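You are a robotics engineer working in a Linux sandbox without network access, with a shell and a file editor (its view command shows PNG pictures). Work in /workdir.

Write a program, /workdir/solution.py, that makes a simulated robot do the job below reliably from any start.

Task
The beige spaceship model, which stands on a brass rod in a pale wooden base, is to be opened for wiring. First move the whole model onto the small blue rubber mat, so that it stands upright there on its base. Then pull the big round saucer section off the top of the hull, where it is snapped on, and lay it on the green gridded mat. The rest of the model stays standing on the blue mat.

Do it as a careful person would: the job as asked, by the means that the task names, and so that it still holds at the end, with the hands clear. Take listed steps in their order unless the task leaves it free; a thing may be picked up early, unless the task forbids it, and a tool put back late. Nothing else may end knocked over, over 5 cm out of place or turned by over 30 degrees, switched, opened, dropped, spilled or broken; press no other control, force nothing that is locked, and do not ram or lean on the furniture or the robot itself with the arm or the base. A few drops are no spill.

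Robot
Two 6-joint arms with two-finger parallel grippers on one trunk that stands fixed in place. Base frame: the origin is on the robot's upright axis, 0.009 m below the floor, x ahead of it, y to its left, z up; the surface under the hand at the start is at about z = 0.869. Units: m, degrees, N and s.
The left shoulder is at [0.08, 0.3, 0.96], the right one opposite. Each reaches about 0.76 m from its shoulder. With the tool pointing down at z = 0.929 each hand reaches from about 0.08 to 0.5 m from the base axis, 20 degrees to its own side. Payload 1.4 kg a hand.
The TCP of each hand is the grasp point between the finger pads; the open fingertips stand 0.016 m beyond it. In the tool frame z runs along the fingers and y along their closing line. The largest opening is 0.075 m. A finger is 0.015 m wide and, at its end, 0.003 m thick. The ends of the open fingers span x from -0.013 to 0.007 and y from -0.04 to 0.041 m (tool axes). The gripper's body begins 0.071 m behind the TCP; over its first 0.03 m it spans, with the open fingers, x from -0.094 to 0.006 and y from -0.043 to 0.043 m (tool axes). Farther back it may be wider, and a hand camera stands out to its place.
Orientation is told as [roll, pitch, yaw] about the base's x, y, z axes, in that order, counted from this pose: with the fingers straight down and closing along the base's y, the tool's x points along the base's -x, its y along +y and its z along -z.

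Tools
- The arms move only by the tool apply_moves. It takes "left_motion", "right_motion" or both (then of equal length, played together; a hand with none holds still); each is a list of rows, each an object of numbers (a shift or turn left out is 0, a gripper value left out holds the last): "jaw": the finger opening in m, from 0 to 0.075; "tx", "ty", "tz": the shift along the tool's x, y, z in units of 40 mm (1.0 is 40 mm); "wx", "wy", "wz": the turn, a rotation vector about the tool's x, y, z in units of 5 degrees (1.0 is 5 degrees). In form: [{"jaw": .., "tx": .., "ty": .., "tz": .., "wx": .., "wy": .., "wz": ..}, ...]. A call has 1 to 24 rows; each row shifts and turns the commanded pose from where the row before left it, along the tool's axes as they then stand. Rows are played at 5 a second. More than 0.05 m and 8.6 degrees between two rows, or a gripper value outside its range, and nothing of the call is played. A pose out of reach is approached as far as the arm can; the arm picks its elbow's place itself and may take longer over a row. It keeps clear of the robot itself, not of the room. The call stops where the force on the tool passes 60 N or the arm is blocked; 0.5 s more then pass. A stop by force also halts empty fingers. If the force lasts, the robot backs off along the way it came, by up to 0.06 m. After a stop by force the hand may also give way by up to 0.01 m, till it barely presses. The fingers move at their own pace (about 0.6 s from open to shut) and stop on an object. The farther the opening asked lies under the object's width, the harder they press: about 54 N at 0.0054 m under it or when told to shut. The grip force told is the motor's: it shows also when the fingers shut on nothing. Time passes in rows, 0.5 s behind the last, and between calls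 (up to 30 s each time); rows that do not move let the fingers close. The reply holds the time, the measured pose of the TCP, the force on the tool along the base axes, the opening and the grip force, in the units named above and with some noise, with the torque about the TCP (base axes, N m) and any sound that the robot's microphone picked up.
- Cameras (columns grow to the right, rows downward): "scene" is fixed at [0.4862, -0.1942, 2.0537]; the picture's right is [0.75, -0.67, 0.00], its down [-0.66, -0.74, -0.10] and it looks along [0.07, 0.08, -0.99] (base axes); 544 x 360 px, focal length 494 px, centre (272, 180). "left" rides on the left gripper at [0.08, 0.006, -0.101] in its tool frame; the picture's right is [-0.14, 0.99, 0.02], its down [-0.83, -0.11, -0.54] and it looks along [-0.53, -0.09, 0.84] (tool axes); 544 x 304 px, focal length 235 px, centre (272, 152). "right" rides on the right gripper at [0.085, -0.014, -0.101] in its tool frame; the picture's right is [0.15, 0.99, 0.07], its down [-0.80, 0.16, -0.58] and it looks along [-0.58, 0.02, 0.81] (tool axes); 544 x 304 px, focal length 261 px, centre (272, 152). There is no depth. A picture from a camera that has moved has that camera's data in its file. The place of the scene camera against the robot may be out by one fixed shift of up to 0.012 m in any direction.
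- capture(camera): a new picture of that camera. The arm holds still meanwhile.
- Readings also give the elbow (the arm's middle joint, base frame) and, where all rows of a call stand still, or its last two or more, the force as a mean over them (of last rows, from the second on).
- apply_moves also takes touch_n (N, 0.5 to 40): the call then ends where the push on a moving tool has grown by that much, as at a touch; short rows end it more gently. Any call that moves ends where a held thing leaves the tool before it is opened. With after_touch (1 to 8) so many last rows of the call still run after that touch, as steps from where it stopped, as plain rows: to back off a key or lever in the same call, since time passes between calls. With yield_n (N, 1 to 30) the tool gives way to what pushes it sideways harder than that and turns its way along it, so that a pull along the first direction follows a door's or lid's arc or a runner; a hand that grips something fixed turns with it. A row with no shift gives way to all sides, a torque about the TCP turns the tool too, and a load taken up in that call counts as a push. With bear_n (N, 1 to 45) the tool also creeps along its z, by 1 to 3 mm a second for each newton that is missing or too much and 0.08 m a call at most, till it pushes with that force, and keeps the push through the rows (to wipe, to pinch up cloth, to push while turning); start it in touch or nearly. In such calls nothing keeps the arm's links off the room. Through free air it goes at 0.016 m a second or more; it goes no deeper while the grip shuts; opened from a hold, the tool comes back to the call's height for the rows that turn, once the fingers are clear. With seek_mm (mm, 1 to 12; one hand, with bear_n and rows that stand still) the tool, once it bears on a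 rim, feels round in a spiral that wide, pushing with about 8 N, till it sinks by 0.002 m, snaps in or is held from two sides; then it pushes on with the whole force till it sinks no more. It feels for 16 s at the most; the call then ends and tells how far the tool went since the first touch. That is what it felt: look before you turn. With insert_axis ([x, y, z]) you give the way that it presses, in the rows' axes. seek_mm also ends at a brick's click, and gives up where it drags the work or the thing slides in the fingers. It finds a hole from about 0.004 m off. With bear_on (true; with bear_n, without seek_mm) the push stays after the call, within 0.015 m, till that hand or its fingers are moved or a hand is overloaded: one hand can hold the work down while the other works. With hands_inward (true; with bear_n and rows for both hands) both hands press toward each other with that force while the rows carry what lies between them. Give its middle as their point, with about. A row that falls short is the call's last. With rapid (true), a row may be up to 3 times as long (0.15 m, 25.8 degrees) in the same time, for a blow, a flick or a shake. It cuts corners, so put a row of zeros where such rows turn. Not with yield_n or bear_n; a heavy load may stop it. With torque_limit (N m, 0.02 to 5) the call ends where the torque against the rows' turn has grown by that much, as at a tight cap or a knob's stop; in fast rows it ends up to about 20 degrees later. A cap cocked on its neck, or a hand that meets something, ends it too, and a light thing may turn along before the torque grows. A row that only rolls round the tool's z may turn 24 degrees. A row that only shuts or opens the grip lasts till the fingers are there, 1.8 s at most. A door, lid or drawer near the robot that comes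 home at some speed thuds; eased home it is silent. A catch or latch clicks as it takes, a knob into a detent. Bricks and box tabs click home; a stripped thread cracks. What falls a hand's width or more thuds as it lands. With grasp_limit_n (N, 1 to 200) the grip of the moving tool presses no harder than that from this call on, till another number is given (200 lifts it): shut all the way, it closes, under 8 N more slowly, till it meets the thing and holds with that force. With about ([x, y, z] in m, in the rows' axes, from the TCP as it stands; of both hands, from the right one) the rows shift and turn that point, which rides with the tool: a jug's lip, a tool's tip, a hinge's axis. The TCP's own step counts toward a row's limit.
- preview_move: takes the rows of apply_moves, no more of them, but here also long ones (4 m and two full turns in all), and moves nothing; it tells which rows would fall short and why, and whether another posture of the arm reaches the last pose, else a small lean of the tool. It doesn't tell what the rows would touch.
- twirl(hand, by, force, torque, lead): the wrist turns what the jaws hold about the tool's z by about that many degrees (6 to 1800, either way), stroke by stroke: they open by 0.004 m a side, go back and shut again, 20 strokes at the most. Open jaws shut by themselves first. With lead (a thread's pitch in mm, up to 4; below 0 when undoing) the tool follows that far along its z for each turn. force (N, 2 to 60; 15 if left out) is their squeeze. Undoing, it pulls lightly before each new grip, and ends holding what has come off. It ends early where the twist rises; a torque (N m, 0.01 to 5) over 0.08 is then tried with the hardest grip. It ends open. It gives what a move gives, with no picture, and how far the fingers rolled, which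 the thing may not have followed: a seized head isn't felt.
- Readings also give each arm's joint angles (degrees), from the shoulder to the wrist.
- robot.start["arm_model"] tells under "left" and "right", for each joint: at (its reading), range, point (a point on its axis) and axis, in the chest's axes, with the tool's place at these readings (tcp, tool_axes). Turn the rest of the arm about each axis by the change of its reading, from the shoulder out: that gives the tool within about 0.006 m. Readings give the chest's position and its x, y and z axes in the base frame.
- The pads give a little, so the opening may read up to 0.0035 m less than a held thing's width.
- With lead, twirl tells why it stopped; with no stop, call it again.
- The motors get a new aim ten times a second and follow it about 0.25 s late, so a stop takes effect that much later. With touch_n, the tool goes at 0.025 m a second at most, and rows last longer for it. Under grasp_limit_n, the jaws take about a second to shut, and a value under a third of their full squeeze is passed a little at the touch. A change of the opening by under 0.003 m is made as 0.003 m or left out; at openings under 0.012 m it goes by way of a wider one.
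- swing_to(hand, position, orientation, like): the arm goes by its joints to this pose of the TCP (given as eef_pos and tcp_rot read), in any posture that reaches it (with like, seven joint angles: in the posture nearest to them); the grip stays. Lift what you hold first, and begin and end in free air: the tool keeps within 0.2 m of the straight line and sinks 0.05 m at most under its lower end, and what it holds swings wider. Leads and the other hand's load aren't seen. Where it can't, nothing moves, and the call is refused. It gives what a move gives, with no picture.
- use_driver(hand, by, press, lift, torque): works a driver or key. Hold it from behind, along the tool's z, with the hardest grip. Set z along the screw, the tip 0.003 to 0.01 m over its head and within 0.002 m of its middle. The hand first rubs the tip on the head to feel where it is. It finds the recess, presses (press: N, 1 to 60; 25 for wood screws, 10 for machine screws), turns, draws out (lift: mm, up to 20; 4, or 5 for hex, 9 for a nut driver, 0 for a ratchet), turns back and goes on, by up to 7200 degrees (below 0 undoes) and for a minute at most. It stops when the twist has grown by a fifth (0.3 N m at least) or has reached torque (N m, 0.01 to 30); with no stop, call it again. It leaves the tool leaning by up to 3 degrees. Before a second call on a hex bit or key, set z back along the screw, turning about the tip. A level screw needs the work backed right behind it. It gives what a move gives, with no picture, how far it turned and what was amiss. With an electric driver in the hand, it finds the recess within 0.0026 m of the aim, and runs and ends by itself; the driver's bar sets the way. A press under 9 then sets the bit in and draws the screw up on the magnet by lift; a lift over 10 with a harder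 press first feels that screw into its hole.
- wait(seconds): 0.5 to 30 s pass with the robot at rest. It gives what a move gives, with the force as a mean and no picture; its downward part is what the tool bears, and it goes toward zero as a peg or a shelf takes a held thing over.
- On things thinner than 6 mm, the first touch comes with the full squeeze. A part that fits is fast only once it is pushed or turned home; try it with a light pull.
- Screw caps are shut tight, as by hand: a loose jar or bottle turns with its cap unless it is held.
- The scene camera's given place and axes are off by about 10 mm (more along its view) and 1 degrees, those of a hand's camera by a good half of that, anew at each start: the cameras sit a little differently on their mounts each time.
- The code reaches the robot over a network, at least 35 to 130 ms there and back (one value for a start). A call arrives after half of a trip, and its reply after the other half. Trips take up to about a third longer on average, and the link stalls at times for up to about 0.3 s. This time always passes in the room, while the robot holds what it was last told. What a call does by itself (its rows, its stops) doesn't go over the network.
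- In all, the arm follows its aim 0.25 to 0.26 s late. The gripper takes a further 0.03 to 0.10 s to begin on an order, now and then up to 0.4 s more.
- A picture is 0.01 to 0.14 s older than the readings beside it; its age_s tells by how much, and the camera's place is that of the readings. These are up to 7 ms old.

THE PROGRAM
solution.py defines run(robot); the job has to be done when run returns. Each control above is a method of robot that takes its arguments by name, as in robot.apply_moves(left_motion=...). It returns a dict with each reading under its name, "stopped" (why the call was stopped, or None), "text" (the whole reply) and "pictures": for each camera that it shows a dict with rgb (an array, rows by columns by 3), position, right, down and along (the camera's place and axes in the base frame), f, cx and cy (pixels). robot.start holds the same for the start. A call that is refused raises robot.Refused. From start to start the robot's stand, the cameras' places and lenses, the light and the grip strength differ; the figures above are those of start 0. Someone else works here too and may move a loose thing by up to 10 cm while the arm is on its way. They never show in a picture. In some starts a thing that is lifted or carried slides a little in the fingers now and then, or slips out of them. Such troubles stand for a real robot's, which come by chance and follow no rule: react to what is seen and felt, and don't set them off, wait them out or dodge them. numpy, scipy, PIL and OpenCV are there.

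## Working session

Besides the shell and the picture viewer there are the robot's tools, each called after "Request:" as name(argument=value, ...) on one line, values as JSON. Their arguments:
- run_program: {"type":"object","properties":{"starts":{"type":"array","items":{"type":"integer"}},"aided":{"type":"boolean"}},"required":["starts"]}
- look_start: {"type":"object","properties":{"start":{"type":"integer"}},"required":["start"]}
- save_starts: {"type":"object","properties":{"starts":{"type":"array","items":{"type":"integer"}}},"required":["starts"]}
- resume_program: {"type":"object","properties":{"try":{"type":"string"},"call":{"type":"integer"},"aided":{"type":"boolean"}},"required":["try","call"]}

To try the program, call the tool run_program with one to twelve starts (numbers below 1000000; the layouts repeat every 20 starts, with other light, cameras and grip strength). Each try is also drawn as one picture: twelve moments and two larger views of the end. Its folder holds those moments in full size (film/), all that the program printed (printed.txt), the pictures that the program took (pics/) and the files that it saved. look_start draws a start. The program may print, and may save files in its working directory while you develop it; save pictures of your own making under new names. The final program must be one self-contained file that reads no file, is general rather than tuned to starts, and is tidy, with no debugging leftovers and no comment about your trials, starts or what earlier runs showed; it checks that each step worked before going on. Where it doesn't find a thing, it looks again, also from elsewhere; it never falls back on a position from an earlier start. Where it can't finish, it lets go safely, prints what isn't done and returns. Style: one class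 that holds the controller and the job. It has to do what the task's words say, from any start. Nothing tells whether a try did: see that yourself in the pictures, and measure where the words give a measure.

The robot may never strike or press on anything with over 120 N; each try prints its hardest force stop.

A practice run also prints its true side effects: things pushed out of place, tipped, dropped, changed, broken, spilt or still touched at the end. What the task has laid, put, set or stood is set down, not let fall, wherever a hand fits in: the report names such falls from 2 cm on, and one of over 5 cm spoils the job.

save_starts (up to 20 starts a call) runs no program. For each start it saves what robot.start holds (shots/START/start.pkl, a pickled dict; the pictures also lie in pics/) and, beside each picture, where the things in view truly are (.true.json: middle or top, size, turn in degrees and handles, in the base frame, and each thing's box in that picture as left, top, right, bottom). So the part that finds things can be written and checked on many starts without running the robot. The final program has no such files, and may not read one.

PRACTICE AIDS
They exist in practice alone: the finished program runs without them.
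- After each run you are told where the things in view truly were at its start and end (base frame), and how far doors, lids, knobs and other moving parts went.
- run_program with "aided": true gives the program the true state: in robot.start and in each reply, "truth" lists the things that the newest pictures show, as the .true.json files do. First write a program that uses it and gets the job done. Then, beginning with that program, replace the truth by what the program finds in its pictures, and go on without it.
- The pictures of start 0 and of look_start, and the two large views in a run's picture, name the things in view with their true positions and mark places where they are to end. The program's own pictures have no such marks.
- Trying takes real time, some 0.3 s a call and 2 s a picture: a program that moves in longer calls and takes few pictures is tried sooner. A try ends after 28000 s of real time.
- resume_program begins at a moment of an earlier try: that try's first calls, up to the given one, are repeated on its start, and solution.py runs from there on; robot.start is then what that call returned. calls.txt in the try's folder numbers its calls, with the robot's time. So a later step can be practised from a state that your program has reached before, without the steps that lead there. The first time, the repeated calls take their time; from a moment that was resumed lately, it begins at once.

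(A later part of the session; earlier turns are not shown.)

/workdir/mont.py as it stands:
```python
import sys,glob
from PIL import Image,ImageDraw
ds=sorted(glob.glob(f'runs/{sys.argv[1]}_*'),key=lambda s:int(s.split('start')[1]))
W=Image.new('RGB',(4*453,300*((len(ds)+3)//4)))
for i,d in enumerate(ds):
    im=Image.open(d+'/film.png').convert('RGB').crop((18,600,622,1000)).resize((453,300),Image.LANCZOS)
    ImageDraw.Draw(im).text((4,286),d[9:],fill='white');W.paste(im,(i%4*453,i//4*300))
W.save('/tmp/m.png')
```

Request:
run_program(starts=[90100,90222,90343,90465,90587,90608,90730,90852,90974,91096,91117,91239])

```text
start 90100: the program ran to its end; ended at 207 s after 135 calls; force stops 0; side effects: none; picture: runs/053_start90100/film.png
truly, at the start (base frame, m): spaceship model middle [0.744, -0.099, 1.041], turned -90.0 degrees; soldering mat top [0.525, 0.029, 0.872], turned -84.0 degrees; green work mat middle [0.452, -0.34, 0.87], turned -90.0 degrees; soft dusting brush middle [0.6, 0.474, 0.873], turned -38.0 degrees; silicone soldering mat middle [0.525, 0.029, 0.871], turned -90.0 degrees; wiring note middle [0.72, -0.333, 0.869], its own corners [[0.619, -0.269, 0.869], [0.621, -0.399, 0.869], [0.821, -0.397, 0.869], [0.819, -0.267, 0.869]], 100% lying open; black lead middle [0.691, -0.485, 0.872]; red lead middle [0.693, -0.496, 0.872]
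truly, at the end (base frame, m): spaceship model middle [0.499, 0.053, 1.046], turned -51.0 degrees; saucer section middle [0.461, -0.35, 0.894], turned -67.0 degrees; green work mat middle [0.452, -0.34, 0.87], turned -90.0 degrees; soft dusting brush middle [0.6, 0.474, 0.873], turned -38.0 degrees; sanding block middle [0.658, 0.638, 0.884], turned -90.0 degrees
truly, parts that move: fine current knob turns from 0 (shut) to 300 (open) degrees: 0 at the start, 0 to 0 on the way, 0 at the end; current knob turns from 0 (shut) to 300 (open) degrees: 150 at the start, 150 to 150 on the way, 150 at the end; fine voltage knob turns from 0 (shut) to 300 (open) degrees: 0 at the start, 0 to 0 on the way, 0 at the end; voltage knob turns from 0 (shut) to 300 (open) degrees: 0 at the start, 0 to 0 on the way, 0 at the end; clamp lever turns from 0 (shut) to 42 (open) degrees: -0 at the start, -0 to -0 on the way, -0 at the end
Done.

start 90222: the program ran to its end; ended at 204 s after 132 calls; force stops 0; side effects: none; picture: runs/053_start90222/film.png
truly, at the start (base frame, m): spaceship model middle [0.736, 0.116, 1.029], turned -89.0 degrees; soldering mat top [0.513, 0.239, 0.859], turned -83.0 degrees; silicone soldering mat middle [0.513, 0.239, 0.858], turned -89.0 degrees; green work mat middle [0.449, -0.133, 0.858], turned -89.0 degrees; black lead middle [0.689, -0.276, 0.859]; red lead middle [0.692, -0.289, 0.859]; long crocodile clip middle [0.692, -0.303, 0.858], turned -145.0 degrees; wiring note middle [0.717, -0.119, 0.856], its own corners [[0.615, -0.057, 0.856], [0.619, -0.187, 0.856], [0.819, -0.18, 0.856], [0.814, -0.051, 0.856]], 100% lying open; red clip lead middle [0.781, -0.241, 0.857]; soft dusting brush middle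 [0.624, 0.635, 0.86], turned -113.0 degrees; soldering iron cord middle [0.843, -0.286, 0.895]
truly, at the end (base frame, m): spaceship model middle [0.488, 0.263, 1.034], turned -49.0 degrees; strip of masking tape middle [0.419, 0.353, 1.204], turned -49.0 degrees; blue led board middle [0.631, -0.595, 0.861], turned -64.0 degrees; red led board middle [0.61, -0.74, 0.861], turned -89.0 degrees
truly, parts that move: heat dial turns from 0 (shut) to 270 (open) degrees: 0 at the start, 0 to 0 on the way, 0 at the end; red rocker switch turns from -12 (shut) to 12 (open) degrees: -12 at the start, -12 to -12 on the way, -12 at the end; fine current knob turns from 0 (shut) to 300 (open) degrees: 0 at the start, 0 to 0 on the way, 0 at the end; current knob turns from 0 (shut) to 300 (open) degrees: 150 at the start, 150 to 150 on the way, 150 at the end; fine voltage knob turns from 0 (shut) to 300 (open) degrees: 0 at the start, 0 to 0 on the way, 0 at the end; voltage knob turns from 0 (shut) to 300 (open) degrees: 0 at the start, 0 to 0 on the way, 0 at the end; earth terminal turns from 0 (shut) to 360 (open) degrees: 0 at the start, 0 to 0 on the way, 0 at the end; power button slides from 0 (shut) to 4 (open) mm: -0 at the start, -0 to -0 on the way, -0 at the end
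Done.

start 90343: the program ran to its end; ended at 197 s after 125 calls; force stops 0; side effects: none; picture: runs/053_start90343/film.png
truly, at the start (base frame, m): spaceship model middle [0.754, -0.103, 1.032], turned -89.0 degrees; soldering mat top [0.53, 0.019, 0.862], turned -83.0 degrees; green work mat middle [0.469, -0.352, 0.861], turned -89.0 degrees; soft dusting brush middle [0.634, 0.424, 0.864], turned -70.0 degrees; silicone soldering mat middle [0.53, 0.019, 0.862], turned -89.0 degrees; red paint brush middle [0.674, 0.499, 0.864], turned -60.0 degrees; wiring note middle [0.736, -0.337, 0.86], its own corners [[0.633, -0.276, 0.86], [0.639, -0.406, 0.86], [0.838, -0.398, 0.86], [0.833, -0.268, 0.86]], 100% lying open; black lead middle [0.713, -0.485, 0.864]; red lead middle [0.712, -0.505, 0.863]; sanding block middle [0.647, 0.632, 0.875], turned -89.0 degrees; long crocodile clip middle [0.749, -0.551, 0.862], turned -156.0 degrees; red clip lead middle [0.807, -0.466, 0.863]
truly, at the end (base frame, m): spaceship model middle [0.503, 0.045, 1.037], turned -49.0 degrees; saucer section middle [0.475, -0.364, 0.885], turned -65.0 degrees; green work mat middle [0.469, -0.352, 0.861], turned -89.0 degrees; soft dusting brush middle [0.634, 0.424, 0.864], turned -70.0 degrees; sanding block middle [0.647, 0.632, 0.875], turned -89.0 degrees; red paint brush middle [0.674, 0.499, 0.864], turned -60.0 degrees
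truly, parts that move: clamp lever turns from 0 (shut) to 42 (open) degrees: -0 at the start, -0 to -0 on the way, -0 at the end; fine current knob turns from 0 (shut) to 300 (open) degrees: 0 at the start, 0 to 0 on the way, 0 at the end; current knob turns from 0 (shut) to 300 (open) degrees: 150 at the start, 150 to 150 on the way, 150 at the end; fine voltage knob turns from 0 (shut) to 300 (open) degrees: 0 at the start, 0 to 0 on the way, 0 at the end; voltage knob turns from 0 (shut) to 300 (open) degrees: 0 at the start, 0 to 0 on the way, 0 at the end
Done.

start 90465: the program ran to its end; ended at 253 s after 169 calls; force stops 0; side effects: none; picture: runs/053_start90465/film.png
truly, at the start (base frame, m): spaceship model middle [0.749, 0.19, 1.034], turned -88.0 degrees; soldering mat top [0.525, 0.31, 0.865], turned -82.0 degrees; silicone soldering mat middle [0.525, 0.31, 0.864], turned -88.0 degrees; green work mat middle [0.467, -0.062, 0.863], turned -88.0 degrees; barrel plug middle [0.7, -0.426, 0.867], turned -155.0 degrees; red lead middle [0.718, -0.204, 0.865]; black lead middle [0.714, -0.19, 0.865]; long crocodile clip middle [0.755, -0.209, 0.864], turned -158.0 degrees; wiring note middle [0.734, -0.045, 0.862], its own corners [[0.631, 0.015, 0.862], [0.637, -0.115, 0.862], [0.837, -0.104, 0.862], [0.83, 0.025, 0.862]], 100% lying open; red clip lead middle [0.797, -0.135, 0.863]
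truly, at the end (base frame, m): spaceship model middle [0.503, 0.336, 1.039], turned -56.0 degrees; strip of masking tape middle [0.445, 0.434, 1.21], turned -56.0 degrees; fine enamelled wire middle [0.493, 0.3, 1.045]; red led board middle [0.637, -0.667, 0.866], turned -88.0 degrees
truly, parts that move: heat dial turns from 0 (shut) to 270 (open) degrees: 0 at the start, 0 to 0 on the way, 0 at the end; fine current knob turns from 0 (shut) to 300 (open) degrees: 0 at the start, 0 to 0 on the way, 0 at the end; current knob turns from 0 (shut) to 300 (open) degrees: 150 at the start, 150 to 150 on the way, 150 at the end; fine voltage knob turns from 0 (shut) to 300 (open) degrees: 0 at the start, 0 to 0 on the way, 0 at the end; voltage knob turns from 0 (shut) to 300 (open) degrees: 0 at the start, 0 to 0 on the way, 0 at the end; red rocker switch turns from -12 (shut) to 12 (open) degrees: -12 at the start, -12 to -12 on the way, -12 at the end; clamp lever turns from 0 (shut) to 42 (open) degrees: -0 at the start, -0 to -0 on the way, -0 at the end; power button slides from 0 (shut) to 4 (open) mm: -0 at the start, -0 to -0 on the way, -0 at the end
Done.

start 90587: the program ran to its end; ended at 187 s after 124 calls; force stops 0; side effects: none; picture: runs/053_start90587/film.png
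truly, at the start (base frame, m): spaceship model middle [0.749, -0.131, 1.028], turned -86.0 degrees; soldering mat top [0.521, -0.02, 0.859], turned -80.0 degrees; green work mat middle [0.477, -0.394, 0.857], turned -86.0 degrees; soft dusting brush middle [0.587, 0.397, 0.859], turned -116.0 degrees; red paint brush middle [0.669, 0.411, 0.859], turned -92.0 degrees; silicone soldering mat middle [0.521, -0.02, 0.858], turned -86.0 degrees; wiring note middle [0.743, -0.367, 0.856], its own corners [[0.637, -0.311, 0.856], [0.649, -0.44, 0.856], [0.848, -0.423, 0.856], [0.837, -0.293, 0.856]], 100% lying open; sanding block middle [0.608, 0.597, 0.87], turned -86.0 degrees; ribbed paint test plate middle [0.763, 0.441, 0.858], turned -128.0 degrees; black lead middle [0.725, -0.521, 0.859]; red lead middle [0.729, -0.531, 0.859]; hull cover middle [0.718, 0.595, 0.86], turned -86.0 degrees; wooden stirring stick middle [0.84, 0.374, 0.856], turned -21.0 degrees
truly, at the end (base frame, m): spaceship model middle [0.494, 0.005, 1.033], turned -46.0 degrees; saucer section middle [0.471, -0.406, 0.881], turned -74.0 degrees; green work mat middle [0.477, -0.394, 0.857], turned -86.0 degrees; sanding block middle [0.608, 0.597, 0.87], turned -86.0 degrees; soft dusting brush middle [0.587, 0.397, 0.859], turned -116.0 degrees
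truly, parts that move: current knob turns from 0 (shut) to 300 (open) degrees: 150 at the start, 150 to 150 on the way, 150 at the end; fine voltage knob turns from 0 (shut) to 300 (open) degrees: 0 at the start, 0 to 0 on the way, 0 at the end; voltage knob turns from 0 (shut) to 300 (open) degrees: 0 at the start, 0 to 0 on the way, 0 at the end; fine current knob turns from 0 (shut) to 300 (open) degrees: 0 at the start, 0 to 0 on the way, 0 at the end; power button slides from 0 (shut) to 4 (open) mm: -0 at the start, -0 to -0 on the way, -0 at the end; clamp lever turns from 0 (shut) to 42 (open) degrees: -0 at the start, -0 to -0 on the way, -0 at the end
Done.

start 90608: the program ran to its end; ended at 200 s after 121 calls; force stops 0; side effects: none; picture: runs/053_start90608/film.png
truly, at the start (base frame, m): spaceship model middle [0.731, -0.108, 1.038], turned -92.0 degrees; soldering mat top [0.515, 0.027, 0.868], turned -86.0 degrees; green work mat middle [0.431, -0.34, 0.867], turned -92.0 degrees; soft dusting brush middle [0.615, 0.449, 0.869], turned -84.0 degrees; silicone soldering mat middle [0.515, 0.027, 0.867], turned -92.0 degrees; wiring note middle [0.699, -0.341, 0.865], its own corners [[0.6, -0.274, 0.865], [0.598, -0.404, 0.865], [0.798, -0.408, 0.865], [0.8, -0.278, 0.865]], 100% lying open; black lead middle [0.665, -0.493, 0.868]; red lead middle [0.671, -0.5, 0.868]; sanding block middle [0.667, 0.632, 0.88], turned -92.0 degrees
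truly, at the end (base frame, m): spaceship model middle [0.492, 0.056, 1.042], turned -51.0 degrees; saucer section middle [0.43, -0.347, 0.891], turned -65.0 degrees; green work mat middle [0.431, -0.34, 0.867], turned -92.0 degrees
truly, parts that move: fine current knob turns from 0 (shut) to 300 (open) degrees: 0 at the start, 0 to 0 on the way, 0 at the end; current knob turns from 0 (shut) to 300 (open) degrees: 150 at the start, 150 to 150 on the way, 150 at the end; fine voltage knob turns from 0 (shut) to 300 (open) degrees: 0 at the start, 0 to 0 on the way, 0 at the end; voltage knob turns from 0 (shut) to 300 (open) degrees: 0 at the start, 0 to 0 on the way, 0 at the end; clamp lever turns from 0 (shut) to 42 (open) degrees: -0 at the start, -0 to -0 on the way, -0 at the end
Done.

start 90730: the program ran to its end; ended at 212 s after 131 calls; force stops 0; side effects: none; picture: runs/053_start90730/film.png
truly, at the start (base frame, m): spaceship model middle [0.718, -0.039, 1.028], turned -88.0 degrees; soldering mat top [0.494, 0.082, 0.858], turned -82.0 degrees; green work mat middle [0.434, -0.29, 0.857], turned -88.0 degrees; silicone soldering mat middle [0.494, 0.082, 0.858], turned -88.0 degrees; soft dusting brush middle [0.555, 0.521, 0.859], turned -52.0 degrees; black lead middle [0.677, -0.427, 0.859]; wiring note middle [0.701, -0.273, 0.856], its own corners [[0.598, -0.213, 0.856], [0.604, -0.343, 0.856], [0.804, -0.334, 0.856], [0.798, -0.204, 0.856]], 100% lying open; red lead middle [0.68, -0.437, 0.859]; long crocodile clip middle [0.709, -0.437, 0.857], turned -112.0 degrees; red paint brush middle [0.648, 0.563, 0.859], turned -96.0 degrees; red clip lead middle [0.773, -0.364, 0.859]; ribbed paint test plate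 middle [0.733, 0.531, 0.858], turned -81.0 degrees
truly, at the end (base frame, m): spaceship model middle [0.469, 0.105, 1.033], turned -49.0 degrees; saucer section middle [0.445, -0.294, 0.881], turned -58.0 degrees; green work mat middle [0.434, -0.29, 0.857], turned -88.0 degrees; strip of masking tape middle [0.4, 0.195, 1.203], turned -49.0 degrees; fine yellow wire middle [0.418, 0.173, 1.111]; blue led board middle [0.558, -0.81, 0.86], turned -74.0 degrees
truly, parts that move: fine current knob turns from 0 (shut) to 300 (open) degrees: 0 at the start, 0 to 0 on the way, 0 at the end; current knob turns from 0 (shut) to 300 (open) degrees: 150 at the start, 150 to 150 on the way, 150 at the end; fine voltage knob turns from 0 (shut) to 300 (open) degrees: 0 at the start, 0 to 0 on the way, 0 at the end; red rocker switch turns from -12 (shut) to 12 (open) degrees: -12 at the start, -12 to -12 on the way, -12 at the end; voltage knob turns from 0 (shut) to 300 (open) degrees: 0 at the start, 0 to 0 on the way, 0 at the end; power button slides from 0 (shut) to 4 (open) mm: -0 at the start, -0 to -0 on the way, -0 at the end; clamp lever turns from 0 (shut) to 42 (open) degrees: -0 at the start, -0 to -0 on the way, -0 at the end
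Done.

start 90852: the program ran to its end; ended at 207 s after 127 calls; force stops 0; side effects: none; picture: runs/053_start90852/film.png
truly, at the start (base frame, m): spaceship model middle [0.734, -0.131, 1.039], turned -95.0 degrees; soldering mat top [0.526, 0.016, 0.87], turned -89.0 degrees; green work mat middle [0.422, -0.346, 0.868], turned -95.0 degrees; silicone soldering mat middle [0.526, 0.016, 0.869], turned -95.0 degrees; black lead middle [0.647, -0.509, 0.87]; red lead middle [0.652, -0.519, 0.87]
truly, at the end (base frame, m): spaceship model middle [0.508, 0.041, 1.044], turned -55.0 degrees; saucer section middle [0.426, -0.358, 0.892], turned -70.0 degrees; green work mat middle [0.422, -0.346, 0.868], turned -95.0 degrees; black lead middle [0.647, -0.509, 0.87]; red lead middle [0.652, -0.519, 0.87]; long crocodile clip middle [0.655, -0.539, 0.869], turned -65.0 degrees; barrel plug middle [0.607, -0.736, 0.872], turned -160.0 degrees
truly, parts that move: fine current knob turns from 0 (shut) to 300 (open) degrees: 0 at the start, 0 to 0 on the way, 0 at the end; current knob turns from 0 (shut) to 300 (open) degrees: 150 at the start, 150 to 150 on the way, 150 at the end; fine voltage knob turns from 0 (shut) to 300 (open) degrees: 0 at the start, 0 to 0 on the way, 0 at the end; voltage knob turns from 0 (shut) to 300 (open) degrees: 0 at the start, 0 to 0 on the way, 0 at the end; power button slides from 0 (shut) to 4 (open) mm: -0 at the start, -0 to -0 on the way, -0 at the end; clamp lever turns from 0 (shut) to 42 (open) degrees: -0 at the start, -0 to -0 on the way, -0 at the end
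Done.

start 90974: the program ran to its end; ended at 204 s after 127 calls; force stops 0; side effects: none; picture: runs/053_start90974/film.png
truly, at the start (base frame, m): spaceship model middle [0.723, -0.114, 1.041], turned -95.0 degrees; soldering mat top [0.513, 0.03, 0.871], turned -89.0 degrees; green work mat middle [0.414, -0.334, 0.87], turned -95.0 degrees; silicone soldering mat middle [0.513, 0.03, 0.87], turned -95.0 degrees; black lead middle [0.646, -0.49, 0.871]; red lead middle [0.647, -0.503, 0.871]
truly, at the end (base frame, m): spaceship model middle [0.488, 0.061, 1.045], turned -54.0 degrees; saucer section middle [0.416, -0.345, 0.894], turned -69.0 degrees; green work mat middle [0.414, -0.334, 0.87], turned -95.0 degrees; red lead middle [0.647, -0.503, 0.871]; black lead middle [0.646, -0.49, 0.871]; barrel plug middle [0.605, -0.721, 0.874], turned -161.0 degrees; strip of masking tape middle [0.427, 0.156, 1.216], turned -54.0 degrees
truly, parts that move: clamp lever turns from 0 (shut) to 42 (open) degrees: -0 at the start, -0 to -0 on the way, -0 at the end; voltage knob turns from 0 (shut) to 300 (open) degrees: 0 at the start, 0 to 0 on the way, 0 at the end; long clip jaw turns from 0 (shut) to 22 (open) degrees: -0 at the start, -0 to -0 on the way, -0 at the end; red rocker switch turns from -12 (shut) to 12 (open) degrees: -12 at the start, -12 to -12 on the way, -12 at the end
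Done.

start 91096: the program ran to its end; ended at 214 s after 133 calls; force stops 0; side effects: none; picture: runs/053_start91096/film.png
truly, at the start (base frame, m): spaceship model middle [0.743, -0.084, 1.037], turned -94.0 degrees; soldering mat top [0.533, 0.059, 0.868], turned -88.0 degrees; green work mat middle [0.435, -0.305, 0.866], turned -94.0 degrees; silicone soldering mat middle [0.533, 0.059, 0.867], turned -94.0 degrees; soft dusting brush middle [0.66, 0.529, 0.868], turned -73.0 degrees; red paint brush middle [0.737, 0.495, 0.868], turned -94.0 degrees; wiring note middle [0.703, -0.316, 0.865], its own corners [[0.607, -0.246, 0.865], [0.599, -0.375, 0.865], [0.799, -0.387, 0.865], [0.806, -0.257, 0.865]], 100% lying open; black lead middle [0.663, -0.466, 0.868]; red lead middle [0.663, -0.48, 0.868]; ribbed paint test plate middle [0.815, 0.462, 0.867], turned -107.0 degrees
truly, at the end (base frame, m): spaceship model middle [0.512, 0.085, 1.042], turned -54.0 degrees; saucer section middle [0.431, -0.311, 0.89], turned -62.0 degrees; green work mat middle [0.435, -0.305, 0.866], turned -94.0 degrees; blue led board middle [0.512, -0.804, 0.869], turned -141.0 degrees; red lead middle [0.663, -0.48, 0.868]; barrel plug middle [0.627, -0.692, 0.87], turned -159.0 degrees; black lead middle [0.663, -0.466, 0.868]; strip of masking tape middle [0.452, 0.181, 1.213], turned -54.0 degrees; soft dusting brush middle [0.66, 0.529, 0.868], turned -73.0 degrees
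truly, parts that move: fine current knob turns from 0 (shut) to 300 (open) degrees: 0 at the start, 0 to 0 on the way, 0 at the end; current knob turns from 0 (shut) to 300 (open) degrees: 150 at the start, 150 to 150 on the way, 150 at the end; fine voltage knob turns from 0 (shut) to 300 (open) degrees: 0 at the start, 0 to 0 on the way, 0 at the end; voltage knob turns from 0 (shut) to 300 (open) degrees: 0 at the start, 0 to 0 on the way, 0 at the end; power button slides from 0 (shut) to 4 (open) mm: -0 at the start, -0 to -0 on the way, -0 at the end; minus terminal turns from 0 (shut) to 360 (open) degrees: -0 at the start, -0 to -0 on the way, -0 at the end; earth terminal turns from 0 (shut) to 360 (open) degrees: 0 at the start, 0 to 0 on the way, 0 at the end; clamp lever turns from 0 (shut) to 42 (open) degrees: -0 at the start, -0 to -0 on the way, -0 at the end
Done.

start 91117: the program ran to its end; ended at 203 s after 124 calls; force stops 0; side effects: none; picture: runs/053_start91117/film.png
truly, at the start (base frame, m): spaceship model middle [0.745, -0.131, 1.031], turned -96.0 degrees; soldering mat top [0.54, 0.02, 0.861], turned -90.0 degrees; green work mat middle [0.429, -0.34, 0.86], turned -96.0 degrees; wiring note middle [0.696, -0.361, 0.858], its own corners [[0.603, -0.287, 0.858], [0.59, -0.416, 0.858], [0.79, -0.435, 0.858], [0.802, -0.306, 0.858]], 100% lying open; silicone soldering mat middle [0.54, 0.02, 0.861], turned -96.0 degrees; black lead middle [0.651, -0.509, 0.862]; red lead middle [0.657, -0.517, 0.862]; soft dusting brush middle [0.676, 0.502, 0.862], turned -88.0 degrees; long crocodile clip middle [0.673, -0.539, 0.86], turned -84.0 degrees; red clip lead middle [0.722, -0.462, 0.86]; long clip jaw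 middle [0.675, -0.551, 0.865], turned to -0.0 degrees (shut 0.0, open 22.0)
truly, at the end (base frame, m): spaceship model middle [0.522, 0.045, 1.036], turned -57.0 degrees; saucer section middle [0.439, -0.352, 0.884], turned -66.0 degrees; green work mat middle [0.429, -0.34, 0.86], turned -96.0 degrees; black lead middle [0.651, -0.509, 0.862]; red lead middle [0.657, -0.517, 0.862]; barrel plug middle [0.607, -0.733, 0.864], turned -161.0 degrees
truly, parts that move: long clip jaw turns from 0 (shut) to 22 (open) degrees: -0 at the start, -0 to -0 on the way, -0 at the end; fine voltage knob turns from 0 (shut) to 300 (open) degrees: 0 at the start, 0 to 0 on the way, 0 at the end; voltage knob turns from 0 (shut) to 300 (open) degrees: 0 at the start, 0 to 0 on the way, 0 at the end; fine current knob turns from 0 (shut) to 300 (open) degrees: 0 at the start, 0 to 0 on the way, 0 at the end; current knob turns from 0 (shut) to 300 (open) degrees: 150 at the start, 150 to 150 on the way, 150 at the end; red rocker switch turns from -12 (shut) to 12 (open) degrees: -12 at the start, -12 to -12 on the way, -12 at the end; clamp lever turns from 0 (shut) to 42 (open) degrees: -0 at the start, -0 to -0 on the way, -0 at the end; power button slides from 0 (shut) to 4 (open) mm: -0 at the start, -0 to -0 on the way, -0 at the end
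Done.

start 91239: the program ran to its end; ended at 224 s after 143 calls; force stops 0; side effects: none; picture: runs/053_start91239/film.png
truly, at the start (base frame, m): spaceship model middle [0.751, -0.136, 1.034], turned -97.0 degrees; soldering mat top [0.546, 0.016, 0.865], turned -91.0 degrees; green work mat middle [0.434, -0.344, 0.863], turned -97.0 degrees; wiring note middle [0.7, -0.366, 0.862], its own corners [[0.607, -0.291, 0.862], [0.594, -0.421, 0.862], [0.793, -0.44, 0.862], [0.806, -0.311, 0.862]], 100% lying open; silicone soldering mat middle [0.546, 0.016, 0.864], turned -97.0 degrees; black lead middle [0.66, -0.508, 0.865]; soft dusting brush middle [0.689, 0.484, 0.866], turned -98.0 degrees; long crocodile clip middle [0.674, -0.501, 0.864], turned -136.0 degrees; red lead middle [0.66, -0.522, 0.865]; red clip lead middle [0.738, -0.439, 0.865]; red paint brush middle [0.774, 0.454, 0.866], turned -104.0 degrees
truly, at the end (base frame, m): spaceship model middle [0.524, 0.046, 1.039], turned -56.0 degrees; saucer section middle [0.436, -0.355, 0.887], turned -67.0 degrees; green work mat middle [0.434, -0.344, 0.863], turned -97.0 degrees; black lead middle [0.66, -0.508, 0.865]; red lead middle [0.66, -0.522, 0.865]; long clip jaw middle [0.665, -0.509, 0.868], turned to -0.0 degrees (shut 0.0, open 22.0); barrel plug middle [0.609, -0.738, 0.867], turned -163.0 degrees
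truly, parts that move: long clip jaw turns from 0 (shut) to 22 (open) degrees: -0 at the start, -0 to -0 on the way, -0 at the end; fine current knob turns from 0 (shut) to 300 (open) degrees: 0 at the start, 0 to 0 on the way, 0 at the end; current knob turns from 0 (shut) to 300 (open) degrees: 150 at the start, 150 to 150 on the way, 150 at the end; fine voltage knob turns from 0 (shut) to 300 (open) degrees: 0 at the start, 0 to 0 on the way, 0 at the end; voltage knob turns from 0 (shut) to 300 (open) degrees: 0 at the start, 0 to 0 on the way, 0 at the end; power button slides from 0 (shut) to 4 (open) mm: -0 at the start, -0 to -0 on the way, -0 at the end; clamp lever turns from 0 (shut) to 42 (open) degrees: -0 at the start, -0 to -0 on the way, -0 at the end
Done.
```

```bash
cd /workdir && python3 mont.py 053; cat runs/053_start90465/calls.txt | cut -c1-150 | sed -n 25,110p
```

```text
25 45.5 s capture
26 46.4 s capture
27 48.9 s apply_moves
28 49.9 s apply_moves
29 50.1 s capture
30 50.9 s capture
31 52.6 s apply_moves
32 55.1 s apply_moves
33 56.3 s apply_moves
34 57.5 s apply_moves
35 58.8 s apply_moves
36 60.8 s apply_moves
37 61.9 s apply_moves
38 62.0 s capture
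39 65.0 s apply_moves
40 66.0 s apply_moves
41 67.0 s apply_moves
42 67.2 s capture
43 71.0 s apply_moves
44 71.2 s capture
45 73.1 s apply_moves
46 73.3 s capture
47 76.5 s apply_moves
48 77.6 s apply_moves
49 80.0 s apply_moves
50 80.2 s capture
51 82.9 s apply_moves
52 83.1 s capture
53 85.7 s apply_moves
54 85.8 s capture
55 89.5 s apply_moves
56 89.7 s capture
57 90.3 s capture
58 91.8 s apply_moves
59 92.8 s apply_moves
60 93.0 s capture
61 93.7 s capture
62 96.4 s apply_moves
63 97.5 s apply_moves
64 97.7 s capture
65 98.3 s capture
66 100.6 s apply_moves
67 100.9 s capture
68 101.6 s capture
69 103.2 s apply_moves
70 105.7 s apply_moves
71 106.9 s apply_moves
72 108.2 s apply_moves
73 109.4 s apply_moves
74 111.7 s apply_moves
75 112.7 s apply_moves
76 113.8 s apply_moves
77 113.9 s capture
78 116.6 s apply_moves
79 117.7 s apply_moves
80 117.8 s capture
81 120.8 s apply_moves
82 120.9 s capture
83 123.8 s apply_moves
84 123.9 s capture
85 127.0 s apply_moves
86 127.1 s capture
87 129.9 s apply_moves
88 130.9 s apply_moves
89 131.1 s capture
90 134.5 s apply_moves
91 135.5 s apply_moves
92 138.4 s apply_moves
93 138.5 s capture
94 140.5 s apply_moves
95 140.7 s capture
96 142.9 s apply_moves
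97 145.1 s apply_moves
98 145.2 s capture
99 148.0 s apply_moves
100 148.2 s capture
101 150.2 s apply_moves
102 150.3 s capture
103 156.9 s apply_moves
104 158.5 s apply_moves
105 158.7 s capture
106 159.4 s capture
107 160.9 s apply_moves
108 162.0 s apply_moves
109 163.0 s apply_moves
110 163.1 s capture
```

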